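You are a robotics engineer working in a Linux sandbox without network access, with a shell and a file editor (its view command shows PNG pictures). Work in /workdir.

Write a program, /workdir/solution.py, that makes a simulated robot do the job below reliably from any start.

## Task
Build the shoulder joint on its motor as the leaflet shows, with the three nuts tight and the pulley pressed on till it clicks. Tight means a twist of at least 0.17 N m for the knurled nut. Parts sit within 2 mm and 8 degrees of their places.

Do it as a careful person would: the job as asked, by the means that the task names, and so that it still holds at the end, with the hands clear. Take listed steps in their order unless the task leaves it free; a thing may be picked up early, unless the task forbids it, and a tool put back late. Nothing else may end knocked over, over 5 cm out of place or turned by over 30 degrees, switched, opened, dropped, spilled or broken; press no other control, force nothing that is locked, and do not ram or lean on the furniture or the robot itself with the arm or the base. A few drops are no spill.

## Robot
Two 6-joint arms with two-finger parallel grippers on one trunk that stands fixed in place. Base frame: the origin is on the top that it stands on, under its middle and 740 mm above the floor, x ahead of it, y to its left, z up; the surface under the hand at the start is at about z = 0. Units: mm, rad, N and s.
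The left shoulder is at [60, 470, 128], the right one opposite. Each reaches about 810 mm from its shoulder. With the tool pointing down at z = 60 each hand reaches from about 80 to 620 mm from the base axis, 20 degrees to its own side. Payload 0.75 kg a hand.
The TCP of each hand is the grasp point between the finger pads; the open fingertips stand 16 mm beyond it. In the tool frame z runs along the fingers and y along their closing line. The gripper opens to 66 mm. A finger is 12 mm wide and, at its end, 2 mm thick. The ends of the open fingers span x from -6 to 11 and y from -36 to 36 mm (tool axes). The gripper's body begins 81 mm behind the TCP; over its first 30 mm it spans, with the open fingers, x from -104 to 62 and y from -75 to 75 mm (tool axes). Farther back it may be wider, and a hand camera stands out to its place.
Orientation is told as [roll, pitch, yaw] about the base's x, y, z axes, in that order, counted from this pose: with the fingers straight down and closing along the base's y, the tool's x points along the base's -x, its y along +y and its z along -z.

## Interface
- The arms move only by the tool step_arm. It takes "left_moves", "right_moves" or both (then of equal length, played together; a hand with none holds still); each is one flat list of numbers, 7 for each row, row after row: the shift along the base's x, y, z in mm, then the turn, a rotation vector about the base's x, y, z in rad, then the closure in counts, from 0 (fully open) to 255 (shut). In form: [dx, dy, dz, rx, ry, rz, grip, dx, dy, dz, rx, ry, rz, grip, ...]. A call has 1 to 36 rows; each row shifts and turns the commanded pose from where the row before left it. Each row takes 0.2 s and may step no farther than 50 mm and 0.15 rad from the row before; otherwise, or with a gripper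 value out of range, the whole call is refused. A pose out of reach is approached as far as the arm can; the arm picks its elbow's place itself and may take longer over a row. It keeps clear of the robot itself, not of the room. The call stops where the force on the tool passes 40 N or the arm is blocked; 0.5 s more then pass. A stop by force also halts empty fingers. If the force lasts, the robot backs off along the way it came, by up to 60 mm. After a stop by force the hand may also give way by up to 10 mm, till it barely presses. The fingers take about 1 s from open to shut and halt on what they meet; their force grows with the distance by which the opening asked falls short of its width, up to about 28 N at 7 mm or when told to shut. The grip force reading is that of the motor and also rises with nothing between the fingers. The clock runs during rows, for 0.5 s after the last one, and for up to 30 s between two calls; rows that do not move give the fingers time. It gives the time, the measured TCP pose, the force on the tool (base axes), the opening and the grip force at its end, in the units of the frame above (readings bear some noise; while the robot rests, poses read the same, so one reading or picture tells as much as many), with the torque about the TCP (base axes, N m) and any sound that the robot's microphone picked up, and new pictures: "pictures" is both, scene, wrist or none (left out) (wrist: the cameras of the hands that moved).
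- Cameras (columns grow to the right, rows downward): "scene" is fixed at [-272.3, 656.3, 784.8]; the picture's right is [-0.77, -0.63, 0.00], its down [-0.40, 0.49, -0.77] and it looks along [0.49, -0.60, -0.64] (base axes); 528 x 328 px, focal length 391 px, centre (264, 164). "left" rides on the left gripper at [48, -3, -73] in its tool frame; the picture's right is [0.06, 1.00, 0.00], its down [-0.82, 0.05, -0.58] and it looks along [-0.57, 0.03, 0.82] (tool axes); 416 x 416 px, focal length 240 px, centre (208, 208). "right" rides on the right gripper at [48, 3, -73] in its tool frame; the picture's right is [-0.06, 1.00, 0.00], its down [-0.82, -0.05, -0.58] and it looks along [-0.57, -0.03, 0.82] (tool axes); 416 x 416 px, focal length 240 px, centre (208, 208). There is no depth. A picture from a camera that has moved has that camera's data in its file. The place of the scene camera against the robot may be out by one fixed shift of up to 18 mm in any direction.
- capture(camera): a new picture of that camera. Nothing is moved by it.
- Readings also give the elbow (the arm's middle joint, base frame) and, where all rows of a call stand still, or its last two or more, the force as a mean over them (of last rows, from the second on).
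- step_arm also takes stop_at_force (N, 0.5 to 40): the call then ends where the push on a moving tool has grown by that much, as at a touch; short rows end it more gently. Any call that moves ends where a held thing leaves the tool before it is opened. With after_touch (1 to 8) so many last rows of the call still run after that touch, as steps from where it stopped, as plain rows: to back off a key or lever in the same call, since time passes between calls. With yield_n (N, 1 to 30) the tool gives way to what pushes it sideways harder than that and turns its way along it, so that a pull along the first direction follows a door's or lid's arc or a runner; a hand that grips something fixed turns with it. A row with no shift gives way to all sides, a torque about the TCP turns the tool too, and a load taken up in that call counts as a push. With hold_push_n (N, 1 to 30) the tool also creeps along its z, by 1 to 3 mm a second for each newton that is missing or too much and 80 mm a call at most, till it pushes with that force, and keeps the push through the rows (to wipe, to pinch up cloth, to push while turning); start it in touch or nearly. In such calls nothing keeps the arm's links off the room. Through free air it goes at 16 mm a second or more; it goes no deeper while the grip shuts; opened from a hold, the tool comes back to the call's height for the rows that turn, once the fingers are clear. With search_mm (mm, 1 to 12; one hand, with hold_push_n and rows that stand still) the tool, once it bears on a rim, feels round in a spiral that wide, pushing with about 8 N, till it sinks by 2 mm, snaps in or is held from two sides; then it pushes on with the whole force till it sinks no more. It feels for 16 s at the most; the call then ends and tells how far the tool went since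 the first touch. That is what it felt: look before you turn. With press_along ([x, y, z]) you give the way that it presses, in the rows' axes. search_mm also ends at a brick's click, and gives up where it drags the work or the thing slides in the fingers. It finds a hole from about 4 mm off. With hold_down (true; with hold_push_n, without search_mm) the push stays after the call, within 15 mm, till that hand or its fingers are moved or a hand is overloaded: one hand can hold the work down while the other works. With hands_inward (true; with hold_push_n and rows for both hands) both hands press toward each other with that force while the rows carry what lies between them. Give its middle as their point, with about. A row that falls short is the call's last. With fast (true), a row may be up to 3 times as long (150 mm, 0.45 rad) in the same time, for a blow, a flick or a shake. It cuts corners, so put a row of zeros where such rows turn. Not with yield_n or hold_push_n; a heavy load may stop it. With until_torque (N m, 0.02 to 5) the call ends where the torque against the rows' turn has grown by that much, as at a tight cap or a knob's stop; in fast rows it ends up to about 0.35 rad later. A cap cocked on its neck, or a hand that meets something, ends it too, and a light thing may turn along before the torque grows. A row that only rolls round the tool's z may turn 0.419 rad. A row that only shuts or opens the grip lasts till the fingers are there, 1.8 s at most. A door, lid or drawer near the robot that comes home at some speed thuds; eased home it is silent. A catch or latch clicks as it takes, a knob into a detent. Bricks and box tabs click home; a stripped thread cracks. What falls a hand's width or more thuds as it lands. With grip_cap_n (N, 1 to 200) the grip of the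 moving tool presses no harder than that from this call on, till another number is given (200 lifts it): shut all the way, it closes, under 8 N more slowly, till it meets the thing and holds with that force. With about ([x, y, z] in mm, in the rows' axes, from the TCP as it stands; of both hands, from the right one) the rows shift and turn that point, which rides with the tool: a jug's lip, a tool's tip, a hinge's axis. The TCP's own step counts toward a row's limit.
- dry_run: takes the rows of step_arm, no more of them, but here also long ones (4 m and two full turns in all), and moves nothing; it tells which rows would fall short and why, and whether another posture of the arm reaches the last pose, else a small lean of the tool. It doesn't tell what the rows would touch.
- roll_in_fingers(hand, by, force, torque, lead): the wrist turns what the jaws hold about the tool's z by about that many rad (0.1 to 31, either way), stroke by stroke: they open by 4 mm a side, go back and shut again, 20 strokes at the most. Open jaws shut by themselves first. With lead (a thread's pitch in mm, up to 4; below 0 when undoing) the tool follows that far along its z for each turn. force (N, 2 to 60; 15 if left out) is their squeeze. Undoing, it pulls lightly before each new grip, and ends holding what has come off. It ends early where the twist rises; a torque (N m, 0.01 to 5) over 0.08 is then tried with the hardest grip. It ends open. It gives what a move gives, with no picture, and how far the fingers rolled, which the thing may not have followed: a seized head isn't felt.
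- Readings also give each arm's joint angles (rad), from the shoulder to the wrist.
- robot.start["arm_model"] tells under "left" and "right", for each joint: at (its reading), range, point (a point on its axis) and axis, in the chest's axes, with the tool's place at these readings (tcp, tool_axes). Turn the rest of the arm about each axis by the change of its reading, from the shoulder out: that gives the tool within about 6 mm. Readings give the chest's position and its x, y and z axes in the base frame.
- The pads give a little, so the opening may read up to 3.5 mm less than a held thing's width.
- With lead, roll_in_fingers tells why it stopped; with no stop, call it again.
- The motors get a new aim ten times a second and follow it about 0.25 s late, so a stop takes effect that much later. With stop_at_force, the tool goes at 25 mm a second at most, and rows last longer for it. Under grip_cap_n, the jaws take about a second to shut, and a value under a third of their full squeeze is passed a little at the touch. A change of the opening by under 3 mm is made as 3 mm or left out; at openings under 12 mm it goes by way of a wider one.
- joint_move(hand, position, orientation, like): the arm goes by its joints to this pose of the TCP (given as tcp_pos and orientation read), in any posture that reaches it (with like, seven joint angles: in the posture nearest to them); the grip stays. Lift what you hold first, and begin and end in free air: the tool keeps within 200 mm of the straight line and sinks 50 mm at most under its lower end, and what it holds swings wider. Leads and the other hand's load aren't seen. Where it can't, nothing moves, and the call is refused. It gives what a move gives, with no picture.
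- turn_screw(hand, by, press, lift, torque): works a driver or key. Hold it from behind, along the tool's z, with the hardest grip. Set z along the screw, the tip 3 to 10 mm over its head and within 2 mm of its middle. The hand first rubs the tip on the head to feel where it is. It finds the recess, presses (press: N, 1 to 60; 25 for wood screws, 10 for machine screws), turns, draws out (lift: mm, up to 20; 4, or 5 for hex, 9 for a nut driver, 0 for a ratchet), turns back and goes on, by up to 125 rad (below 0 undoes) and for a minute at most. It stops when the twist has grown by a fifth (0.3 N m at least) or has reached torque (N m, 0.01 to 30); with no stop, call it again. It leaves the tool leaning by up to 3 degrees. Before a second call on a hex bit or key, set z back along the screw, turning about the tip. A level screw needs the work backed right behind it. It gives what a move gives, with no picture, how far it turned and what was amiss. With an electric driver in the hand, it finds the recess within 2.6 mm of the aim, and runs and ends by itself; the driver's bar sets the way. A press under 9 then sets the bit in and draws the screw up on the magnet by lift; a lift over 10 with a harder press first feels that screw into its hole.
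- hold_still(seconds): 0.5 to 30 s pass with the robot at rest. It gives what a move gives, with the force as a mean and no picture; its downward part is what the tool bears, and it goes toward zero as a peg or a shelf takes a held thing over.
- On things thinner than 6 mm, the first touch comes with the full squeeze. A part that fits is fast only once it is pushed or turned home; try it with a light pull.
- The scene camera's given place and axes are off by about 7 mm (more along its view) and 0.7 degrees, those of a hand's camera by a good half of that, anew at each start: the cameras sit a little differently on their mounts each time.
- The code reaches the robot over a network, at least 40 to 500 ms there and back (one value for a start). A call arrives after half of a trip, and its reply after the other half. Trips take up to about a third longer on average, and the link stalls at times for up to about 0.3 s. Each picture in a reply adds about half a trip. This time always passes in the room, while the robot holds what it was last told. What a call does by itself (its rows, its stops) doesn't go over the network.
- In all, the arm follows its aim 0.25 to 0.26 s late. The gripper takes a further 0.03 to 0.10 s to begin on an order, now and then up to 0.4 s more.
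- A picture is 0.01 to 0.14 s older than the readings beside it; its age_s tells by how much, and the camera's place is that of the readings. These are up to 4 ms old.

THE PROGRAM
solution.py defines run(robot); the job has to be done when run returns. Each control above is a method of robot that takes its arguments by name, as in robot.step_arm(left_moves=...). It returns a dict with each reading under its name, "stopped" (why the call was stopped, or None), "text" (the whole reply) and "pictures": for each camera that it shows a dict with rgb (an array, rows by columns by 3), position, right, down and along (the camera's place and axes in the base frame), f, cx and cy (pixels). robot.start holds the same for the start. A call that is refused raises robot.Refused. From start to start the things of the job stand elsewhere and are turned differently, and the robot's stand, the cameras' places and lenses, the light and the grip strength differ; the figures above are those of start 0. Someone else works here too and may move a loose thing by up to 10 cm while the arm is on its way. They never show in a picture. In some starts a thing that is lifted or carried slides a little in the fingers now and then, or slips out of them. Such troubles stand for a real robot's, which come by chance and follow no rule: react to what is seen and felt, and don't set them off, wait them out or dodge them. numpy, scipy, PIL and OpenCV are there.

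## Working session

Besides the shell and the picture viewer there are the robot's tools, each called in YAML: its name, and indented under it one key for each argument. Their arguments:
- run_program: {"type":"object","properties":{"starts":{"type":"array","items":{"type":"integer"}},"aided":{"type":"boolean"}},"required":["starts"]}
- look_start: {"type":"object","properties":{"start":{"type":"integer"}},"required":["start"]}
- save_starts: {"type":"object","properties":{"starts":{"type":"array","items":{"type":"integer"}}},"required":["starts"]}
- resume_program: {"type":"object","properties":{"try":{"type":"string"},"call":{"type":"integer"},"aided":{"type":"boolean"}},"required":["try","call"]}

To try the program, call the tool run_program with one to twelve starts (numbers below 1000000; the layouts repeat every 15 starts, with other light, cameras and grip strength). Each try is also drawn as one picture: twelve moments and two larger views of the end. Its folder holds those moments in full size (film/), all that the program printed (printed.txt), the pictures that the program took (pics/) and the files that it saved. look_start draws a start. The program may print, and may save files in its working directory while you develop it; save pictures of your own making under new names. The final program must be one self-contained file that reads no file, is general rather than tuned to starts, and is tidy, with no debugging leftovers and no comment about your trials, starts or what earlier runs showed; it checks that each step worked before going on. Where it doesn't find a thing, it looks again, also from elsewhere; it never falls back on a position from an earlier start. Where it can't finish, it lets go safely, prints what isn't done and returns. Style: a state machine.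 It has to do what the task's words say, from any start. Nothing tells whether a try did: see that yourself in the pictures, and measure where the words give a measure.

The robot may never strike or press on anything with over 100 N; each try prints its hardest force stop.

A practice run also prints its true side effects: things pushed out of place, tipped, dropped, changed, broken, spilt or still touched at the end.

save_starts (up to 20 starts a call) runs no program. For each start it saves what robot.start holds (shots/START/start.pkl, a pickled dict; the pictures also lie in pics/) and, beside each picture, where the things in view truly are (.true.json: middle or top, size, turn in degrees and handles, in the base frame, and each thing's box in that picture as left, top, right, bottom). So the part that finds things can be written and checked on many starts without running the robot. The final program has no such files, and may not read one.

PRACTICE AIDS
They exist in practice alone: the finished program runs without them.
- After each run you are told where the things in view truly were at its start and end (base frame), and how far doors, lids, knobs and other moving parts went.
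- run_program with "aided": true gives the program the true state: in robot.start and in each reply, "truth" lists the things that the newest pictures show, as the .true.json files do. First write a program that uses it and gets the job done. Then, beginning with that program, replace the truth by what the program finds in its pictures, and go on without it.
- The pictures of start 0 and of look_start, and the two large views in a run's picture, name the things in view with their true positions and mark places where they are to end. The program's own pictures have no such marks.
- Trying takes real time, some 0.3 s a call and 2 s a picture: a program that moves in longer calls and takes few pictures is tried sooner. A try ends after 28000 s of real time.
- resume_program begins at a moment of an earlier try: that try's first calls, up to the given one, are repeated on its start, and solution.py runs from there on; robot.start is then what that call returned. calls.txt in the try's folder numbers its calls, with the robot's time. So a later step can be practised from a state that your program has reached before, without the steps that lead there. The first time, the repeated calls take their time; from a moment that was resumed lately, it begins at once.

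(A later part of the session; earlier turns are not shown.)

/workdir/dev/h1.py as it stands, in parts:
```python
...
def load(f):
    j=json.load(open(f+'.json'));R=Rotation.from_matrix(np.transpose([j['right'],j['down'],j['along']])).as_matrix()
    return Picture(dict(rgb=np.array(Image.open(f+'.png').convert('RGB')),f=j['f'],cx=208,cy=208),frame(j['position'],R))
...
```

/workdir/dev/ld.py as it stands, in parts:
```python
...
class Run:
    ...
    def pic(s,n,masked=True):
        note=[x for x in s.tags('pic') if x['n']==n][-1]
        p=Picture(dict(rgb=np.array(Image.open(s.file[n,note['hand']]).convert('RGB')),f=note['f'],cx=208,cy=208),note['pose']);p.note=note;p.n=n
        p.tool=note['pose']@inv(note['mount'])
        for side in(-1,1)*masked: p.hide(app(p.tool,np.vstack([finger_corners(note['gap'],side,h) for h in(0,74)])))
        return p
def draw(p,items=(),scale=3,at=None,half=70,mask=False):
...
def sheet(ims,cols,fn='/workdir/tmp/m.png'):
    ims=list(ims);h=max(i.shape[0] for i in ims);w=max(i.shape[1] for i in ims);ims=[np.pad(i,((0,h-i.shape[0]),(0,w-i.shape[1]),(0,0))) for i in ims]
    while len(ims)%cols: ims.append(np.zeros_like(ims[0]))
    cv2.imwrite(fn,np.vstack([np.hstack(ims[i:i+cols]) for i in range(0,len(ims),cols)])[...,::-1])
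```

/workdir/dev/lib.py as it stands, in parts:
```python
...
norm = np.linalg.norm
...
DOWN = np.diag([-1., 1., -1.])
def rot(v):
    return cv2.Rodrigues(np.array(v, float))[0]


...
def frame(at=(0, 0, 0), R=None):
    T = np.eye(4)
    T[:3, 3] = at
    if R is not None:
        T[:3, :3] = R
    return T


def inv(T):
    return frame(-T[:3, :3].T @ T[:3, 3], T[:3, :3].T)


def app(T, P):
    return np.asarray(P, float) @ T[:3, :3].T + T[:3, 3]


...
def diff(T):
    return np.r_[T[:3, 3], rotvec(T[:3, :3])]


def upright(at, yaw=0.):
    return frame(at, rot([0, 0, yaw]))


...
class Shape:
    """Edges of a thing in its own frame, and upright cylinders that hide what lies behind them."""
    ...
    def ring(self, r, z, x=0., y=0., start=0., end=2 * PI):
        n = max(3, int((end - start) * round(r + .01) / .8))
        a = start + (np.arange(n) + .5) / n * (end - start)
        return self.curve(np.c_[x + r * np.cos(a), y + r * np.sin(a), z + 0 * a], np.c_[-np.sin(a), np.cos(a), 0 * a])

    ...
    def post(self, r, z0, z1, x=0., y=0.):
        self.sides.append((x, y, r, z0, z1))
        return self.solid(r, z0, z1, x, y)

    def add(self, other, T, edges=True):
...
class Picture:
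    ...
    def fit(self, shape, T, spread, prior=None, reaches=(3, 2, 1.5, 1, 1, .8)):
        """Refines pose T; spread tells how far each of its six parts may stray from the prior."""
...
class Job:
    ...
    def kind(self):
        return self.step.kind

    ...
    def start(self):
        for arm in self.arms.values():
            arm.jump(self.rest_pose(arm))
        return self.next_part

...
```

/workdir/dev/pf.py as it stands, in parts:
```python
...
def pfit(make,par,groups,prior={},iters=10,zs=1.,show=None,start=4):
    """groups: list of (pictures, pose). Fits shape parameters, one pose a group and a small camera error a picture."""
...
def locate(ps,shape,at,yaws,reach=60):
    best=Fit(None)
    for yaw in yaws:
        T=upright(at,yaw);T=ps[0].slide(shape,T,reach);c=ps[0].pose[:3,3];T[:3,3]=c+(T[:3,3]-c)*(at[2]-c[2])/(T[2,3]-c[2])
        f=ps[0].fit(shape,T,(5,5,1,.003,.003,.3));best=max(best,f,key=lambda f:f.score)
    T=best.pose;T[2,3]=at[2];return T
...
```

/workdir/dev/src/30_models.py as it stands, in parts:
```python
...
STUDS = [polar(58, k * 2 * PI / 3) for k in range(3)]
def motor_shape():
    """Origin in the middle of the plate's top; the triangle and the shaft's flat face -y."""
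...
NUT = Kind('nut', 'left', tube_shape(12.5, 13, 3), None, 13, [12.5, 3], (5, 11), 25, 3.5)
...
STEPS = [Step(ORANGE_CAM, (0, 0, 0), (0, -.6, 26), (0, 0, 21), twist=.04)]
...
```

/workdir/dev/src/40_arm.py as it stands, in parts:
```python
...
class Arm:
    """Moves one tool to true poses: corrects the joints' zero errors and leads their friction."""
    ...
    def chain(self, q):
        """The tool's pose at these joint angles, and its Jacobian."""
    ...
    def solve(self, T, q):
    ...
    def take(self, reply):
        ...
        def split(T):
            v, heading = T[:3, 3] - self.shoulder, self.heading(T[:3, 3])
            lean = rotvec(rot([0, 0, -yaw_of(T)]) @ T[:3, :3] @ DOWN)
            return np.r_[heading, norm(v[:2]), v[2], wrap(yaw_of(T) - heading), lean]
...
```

View /workdir/runs/019_start11/film.png

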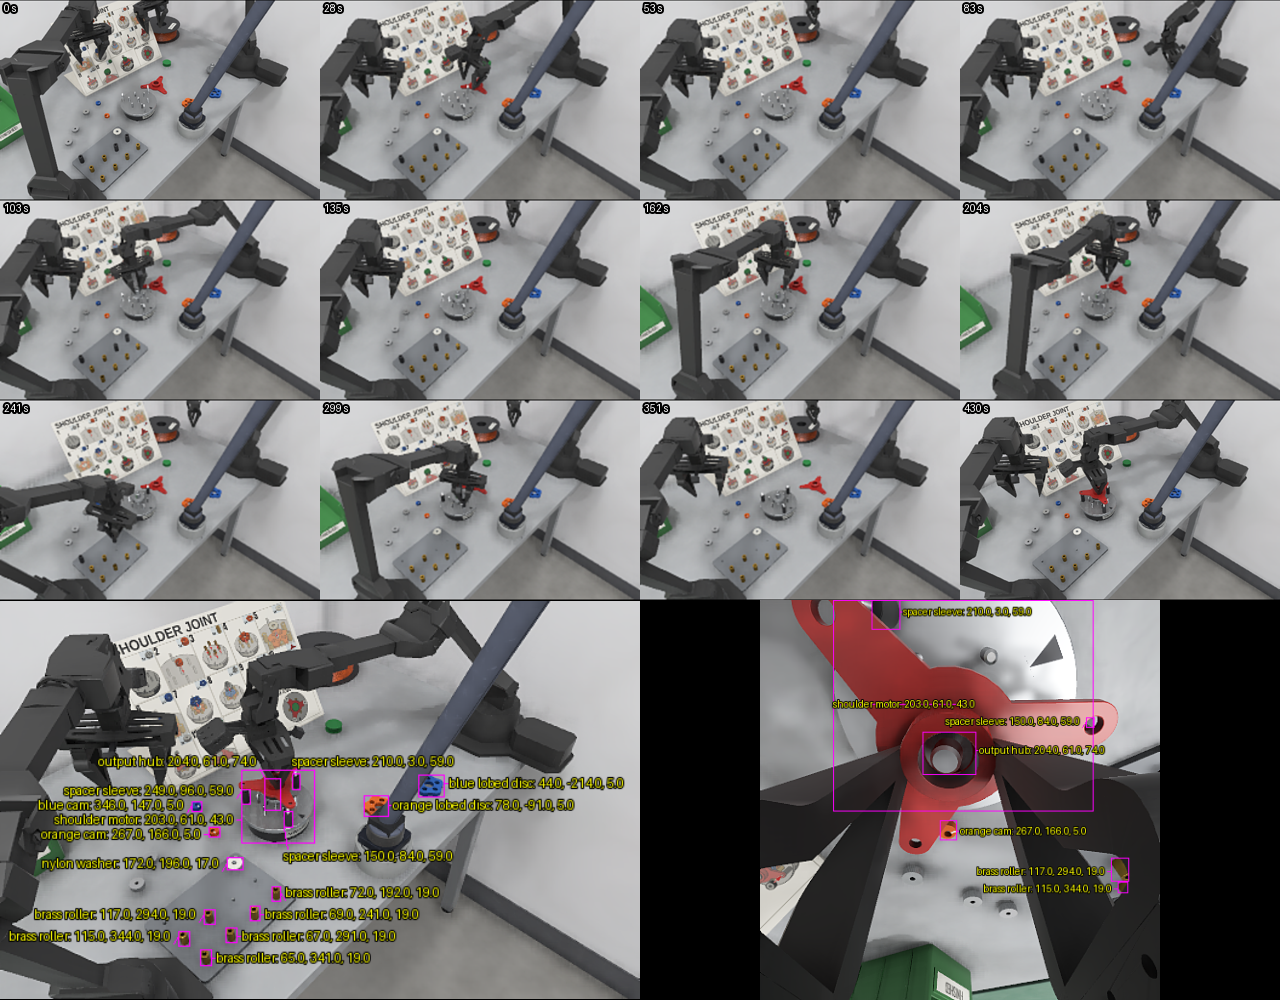

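```bash
cd /workdir/dev; cat > k1.py <<'E'
from ld import *
import sys
class Rb: pass
rows={'left':[],'right':[]}
for name in ('019_start7','019_start4','019_start11','019_start0','019_start2','019_start9'):
    R=Run(name);st=name.split('start')[1];rb=Rb();rb.start=pickle.load(open(f'/workdir/shots/{st}/start.pkl','rb'))
    for h in rows:
        A=Arm(rb,h);aim=None;D=[]
        for l in R.log:
            a=l['args']
            if l['name']=='roll_in_fingers': break
            if l['name']=='joint_move' and a['hand']==h: aim=frame(a['position'],Rotation.from_euler('xyz',a['orientation']).as_matrix()@DOWN)
            elif l['name']=='step_arm' and h+'_moves' in a:
                for r in np.reshape(a[h+'_moves'],(-1,7)): aim=frame(aim[:3,3]+r[:3],rot(r[3:6])@aim[:3,:3])
                A.take(l['reply']);qa=A.solve(aim,A.q);J=A.chain(A.q)[1];rp=l['reply']
                F=np.array(rp.get(h+'_mean force',rp[h+'_ft_force']));F=np.array(rp[h+'_ft_force']);T=np.array(rp[h+'_ft_torque'])
                D.append(np.r_[qa-A.q,J[:3].T@F/1000+J[3:].T@T,A.q,norm((app(A.chain(A.q)[0],A.wrist)-A.shoulder)[:2])])
        if len(D)<20: continue
        D=np.array(D);out=[]
        for j in range(6):
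            X=np.c_[D[:,j],np.ones(len(D)),D[:,18]/1000];c=np.linalg.lstsq(X,D[:,6+j],rcond=None)[0];out.append('%6.1f(%.2f/%.2f)'%(c[0],np.std(D[:,6+j]-X@c),np.std(D[:,6+j])))
        print(name,h,len(D),*out)
print(A.axes,app(inv(A.tool0),A.pivots), A.axes@A.tool0[:3,:3])
E
python3 k1.py
```

```text
019_start7 left 115  -42.9(0.23/0.26)  -79.0(0.99/1.30) -127.7(1.15/1.46)  -11.5(0.13/0.14)   24.2(0.91/0.93)   -6.8(0.06/0.06)
019_start7 right 68  -30.4(0.22/0.26)  -52.9(0.85/1.04) -154.8(1.28/1.58)    2.6(0.13/0.13)   48.5(1.11/1.15)   -9.6(0.06/0.08)
019_start4 left 96  -47.6(0.24/0.27)  -71.3(1.09/1.31) -200.8(1.01/1.70)  -20.9(0.14/0.15)   17.8(1.09/1.10)   -9.2(0.05/0.07)
019_start4 right 54  -40.4(0.24/0.28)  -22.4(0.92/0.95) -200.9(1.40/1.85)  -19.6(0.16/0.17)   41.4(1.33/1.35)  -11.9(0.05/0.08)
019_start11 left 88  -23.9(0.21/0.23)  -94.3(1.03/1.35) -184.4(0.86/1.61)  -12.9(0.13/0.14)   -3.3(0.84/0.88)   -5.1(0.06/0.06)
019_start11 right 85  -34.2(0.25/0.28)  -53.8(1.17/1.32) -107.9(1.74/1.85)  -13.6(0.15/0.17)  -73.0(1.54/1.59)  -11.3(0.04/0.08)
019_start0 right 45  -20.5(0.22/0.23)  -24.5(0.66/0.70) -206.5(1.09/1.54)  -31.9(0.13/0.16)   52.1(0.89/0.98)   -8.9(0.06/0.07)
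019_start2 right 48  -24.0(0.18/0.19)  -28.5(0.60/0.67) -210.1(1.05/1.57)  -11.1(0.11/0.12)   70.8(0.88/1.04)   -9.1(0.07/0.08)
019_start9 right 52  -42.2(0.24/0.27)  -44.7(0.82/0.95) -150.1(1.31/1.64)  -21.6(0.13/0.15)   48.0(0.92/0.98)   -8.0(0.05/0.07)
[[ 0.    0.    1.  ]
 [-0.14  0.99  0.  ]
 [-0.14  0.99  0.  ]
 [ 0.99  0.14  0.08]
 [-0.14  0.99 -0.  ]
 [-0.02 -0.   -1.  ]] [[ 350.31  -47.63  179.55]
 [ 351.24  -47.81  131.56]
 [ 295.58  -40.6  -169.1 ]
 [  98.48  -13.55 -189.49]
 [  -0.07    0.02 -199.74]
 [   0.02   -0.07  -95.02]] [[ 0.02 -0.   -1.  ]
 [ 0.14  0.99 -0.  ]
 [ 0.14  0.99 -0.  ]
 [-0.99  0.14 -0.1 ]
 [ 0.14  0.99 -0.  ]
 [ 0.    0.    1.  ]]
```

```bash
cd /workdir/dev; cat > k2.py <<'E'
from ld import *
class Rb: pass
for name,h in (('019_start7','left'),('019_start4','left'),('019_start11','left'),('019_start11','right')):
    R=Run(name);st=name.split('start')[1];rb=Rb();rb.start=pickle.load(open(f'/workdir/shots/{st}/start.pkl','rb'))
    A=Arm(rb,h);aim=None;D=[];nr=0
    for l in R.log:
        a=l['args']
        if l['name']=='roll_in_fingers': break
        if l['name']=='joint_move' and a['hand']==h: aim=frame(a['position'],Rotation.from_euler('xyz',a['orientation']).as_matrix()@DOWN)
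        elif l['name']=='step_arm' and h+'_moves' in a:
            for r in np.reshape(a[h+'_moves'],(-1,7)): aim=frame(aim[:3,3]+r[:3],rot(r[3:6])@aim[:3,:3]);nr+=1
            A.take(l['reply']);D.append(A.solve(aim,A.q)-A.q)
    D=np.array(D)*1000;print(name,h,nr)
    for c in np.array_split(D,5): print('  ',np.median(c,0))
print(open('/workdir/runs/019_start7/calls.txt').read()[6000:7500])
E
python3 k2.py
python3 - <<'E'
import json,glob
for s in (4,11,7):
    seen={}
    for f in glob.glob(f'/workdir/shots/{s}/pics/*.true.json'):
        for t in json.load(open(f)) if isinstance(json.load(open(f)),list) else json.load(open(f))['things']:
            if any(k in t['name'] for k in('cover','pulley','nut','hub')): seen[t['name'],tuple(t['centre'])]=t.get('size')
    print(s,seen)
E
```

```text
019_start7 left 644
   [-1.25 -8.64 -7.57  0.98 -1.31 -3.42]
   [ -0.03 -10.03  -9.26   0.45   0.44  -1.15]
   [-0.9  -6.72 -9.24  0.71 -1.83 -4.08]
   [-0.68 -7.47 -8.39  0.2  -1.19 -2.72]
   [ -1.83 -14.83  -6.4    3.39  -3.96  -3.26]
019_start4 left 579
   [ -3.65  -5.94 -10.17   2.31   1.85  -3.8 ]
   [ -0.21 -22.05  -8.65   1.57  -4.87  -0.57]
   [-0.04 -6.25 -5.36  1.54 -0.96 -2.19]
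   [ 0.01 -5.8  -5.89 -1.03 -1.1  -0.49]
   [  0.98  -5.5  -10.51   0.7   -6.05   1.98]
019_start11 left 514
   [ 0.02 -7.7  -9.15  0.57  0.56 -3.02]
   [ 0.09 -6.77 -8.2   1.93  1.59 -0.93]
   [-0.41 -5.18 -6.52  2.17 -0.54 -1.07]
   [-1.13 -6.59 -9.81  2.38 -0.82 -2.18]
   [ -1.32  -5.96 -10.     0.6   -4.56   0.11]
019_start11 right 630
   [ -5.79 -14.93  -2.31   0.6   -1.45  -5.19]
   [ -0.84 -12.2  -10.98   1.     2.16  -1.25]
   [ -0.63 -12.28  -9.43   0.81   0.11   0.57]
   [ -0.8  -18.84 -11.59  -2.54   0.55   1.72]
   [ -0.82  -7.95 -10.73  -1.73   1.48   2.08]

4 {('output hub', (108.0, -333.0, 27.0)): [46.0, 44.0, 54.0]}
11 {('output hub', (132.0, -319.0, 27.0)): [46.0, 44.0, 54.0]}
7 {('three-armed cover', (325.0, -167.0, 9.0)): [105.0, 118.0, 17.0]}
```

```bash
cd /workdir/dev; cat > h2.py <<'E'
from pf import *
R=Run('019_start7')
def nut(r,h,bore,r0,z0,ch): return Shape().post(r,z0,h-ch).ring(r0,z0).ring(r,h-ch).ring(bore,h)
G=[]
for ns,at in(((170,172),(310.1,231.9)),((207,209),(205.3,157)),((239,241),(296.4,338))):
    ps=[R.pic(n) for n in ns];G.append((ps,locate(ps,NUT.shape,np.r_[at,-.3],[0],12)))
S,V=pfit(nut,dict(r=12.5,h=13,bore=3.1,r0=12.5,z0=0,ch=0),G,dict(z0=.01,ch=.01),zs=.3,start=2)
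sheet([draw(p,[(S,T)],5,app(T,(0,0,6)),50) for p,T in V],3)
E
python3 h2.py
```

```text
r=12.16(0.06), h=14.16(0.37), bore=3.19(0.04), r0=12.50(0.12), z0=-0.00(0.01), ch=0.00(0.01) | dz [ 0.01 -0.05  0.02] yaw [-0. -0. -0.] scores [0.59 0.63 0.62 0.63 0.69 0.61]
```

View /workdir/tmp/m.png

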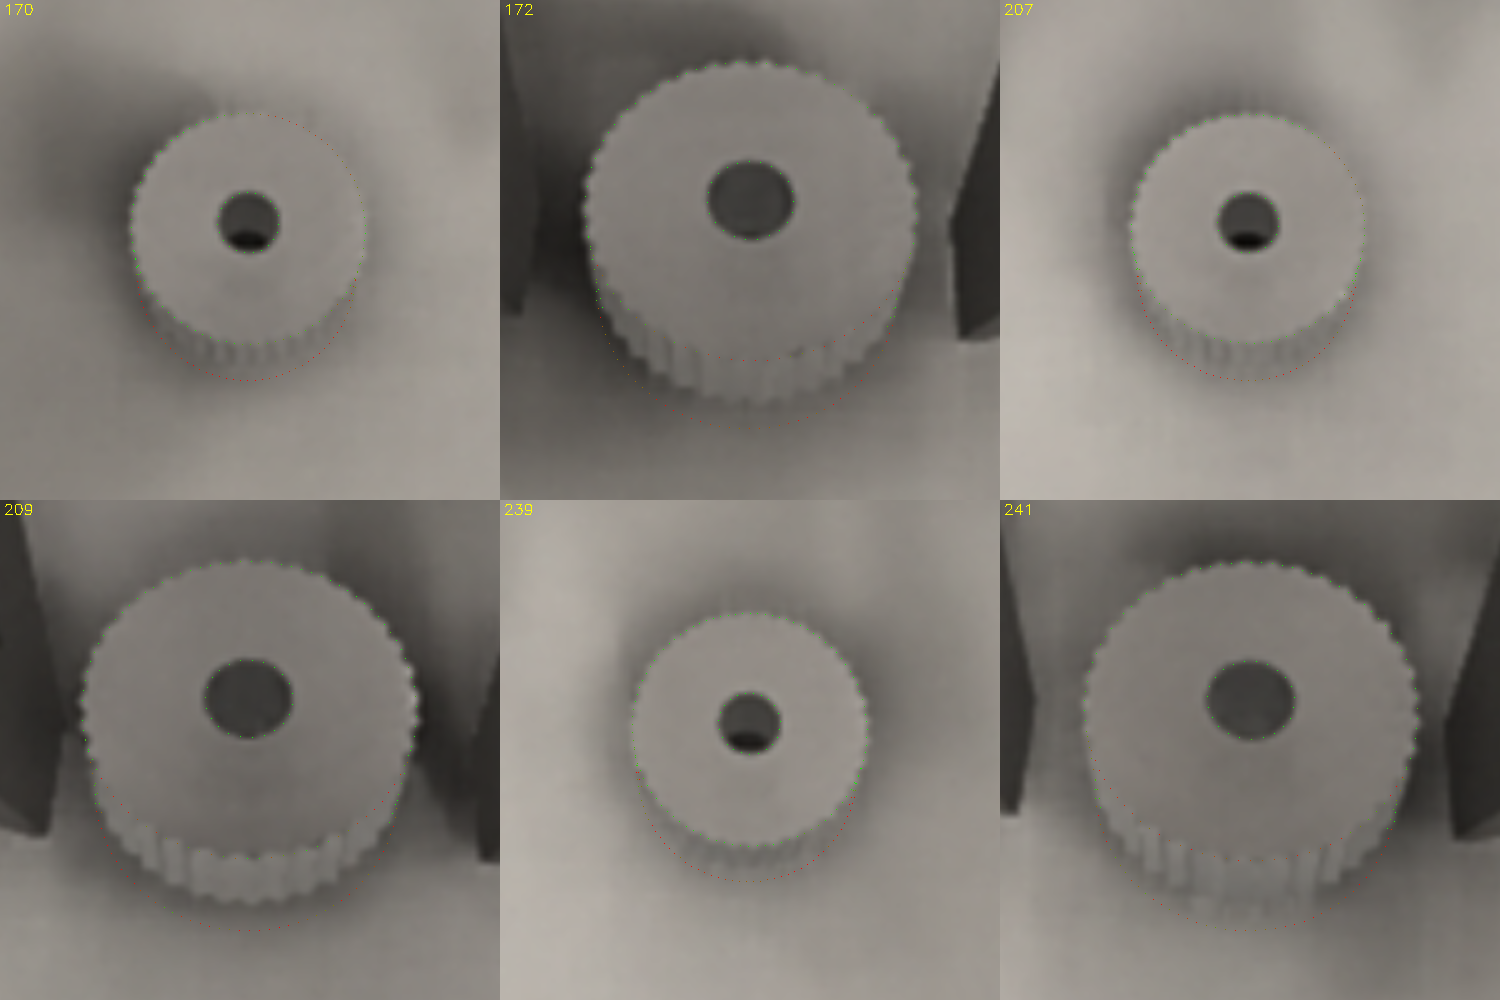

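```bash
cd /workdir/dev; cat > h2.py <<'E'
from pf import *
R=Run('019_start7')
def nut(r,h,bore,z0): return Shape().post(r,z0,h).ring(r,z0).ring(r,h).ring(bore,h)
G=[]
for ns,at in(((170,172),(310.1,231.9)),((207,209),(205.3,157)),((239,241),(296.4,338))):
    ps=[R.pic(n) for n in ns];G.append((ps,locate(ps,nut(12.2,14,3.2,5),np.r_[at,-.3],[0],12)))
S,V=pfit(nut,dict(r=12.2,h=14,bore=3.2,z0=5),G,zs=.3,start=2)
# on the stud
for n,k in((204,0),(236,1)):
    p=R.pic(n);M=pickle.loads(pickle.load(open(R.dir+'/log.pkl','rb'))['states'][168,'choose'])['arms']['left']['motor'][1]
    sh=motor_shape()
    for s in STEPS[11:16]: sh.add(s.kind.shape,s.seat)
    M=p.fit(sh,M,(2,2,.7,.004,.004,.02)).pose
    f=max((p.fit(S,M@upright(STUDS[k]+(0,0,z)),(.3,.3,5,.01,.01,.001)) for z in(34,36,38,40)),key=lambda f:f.score);print(f.score,diff(inv(M@upright(STUDS[k]))@f.pose));V.append((p,f.pose))
sheet([draw(p,[(S,T)],5,app(T,(0,0,6)),50) for p,T in V],4)
E
python3 h2.py
```

```text
r=12.20(0.10), h=13.93(0.77), bore=3.20(0.05), z0=5.40(0.91) | dz [-0.   -0.06  0.07] yaw [-0. -0. -0.] scores [0.65 0.73 0.67 0.77 0.76 0.68]
0.6628806064307154 [ 0.26  0.16 38.49 -0.    0.   -0.  ]
0.7538883378458913 [ 0.08  0.28 38.75 -0.    0.    0.  ]
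```

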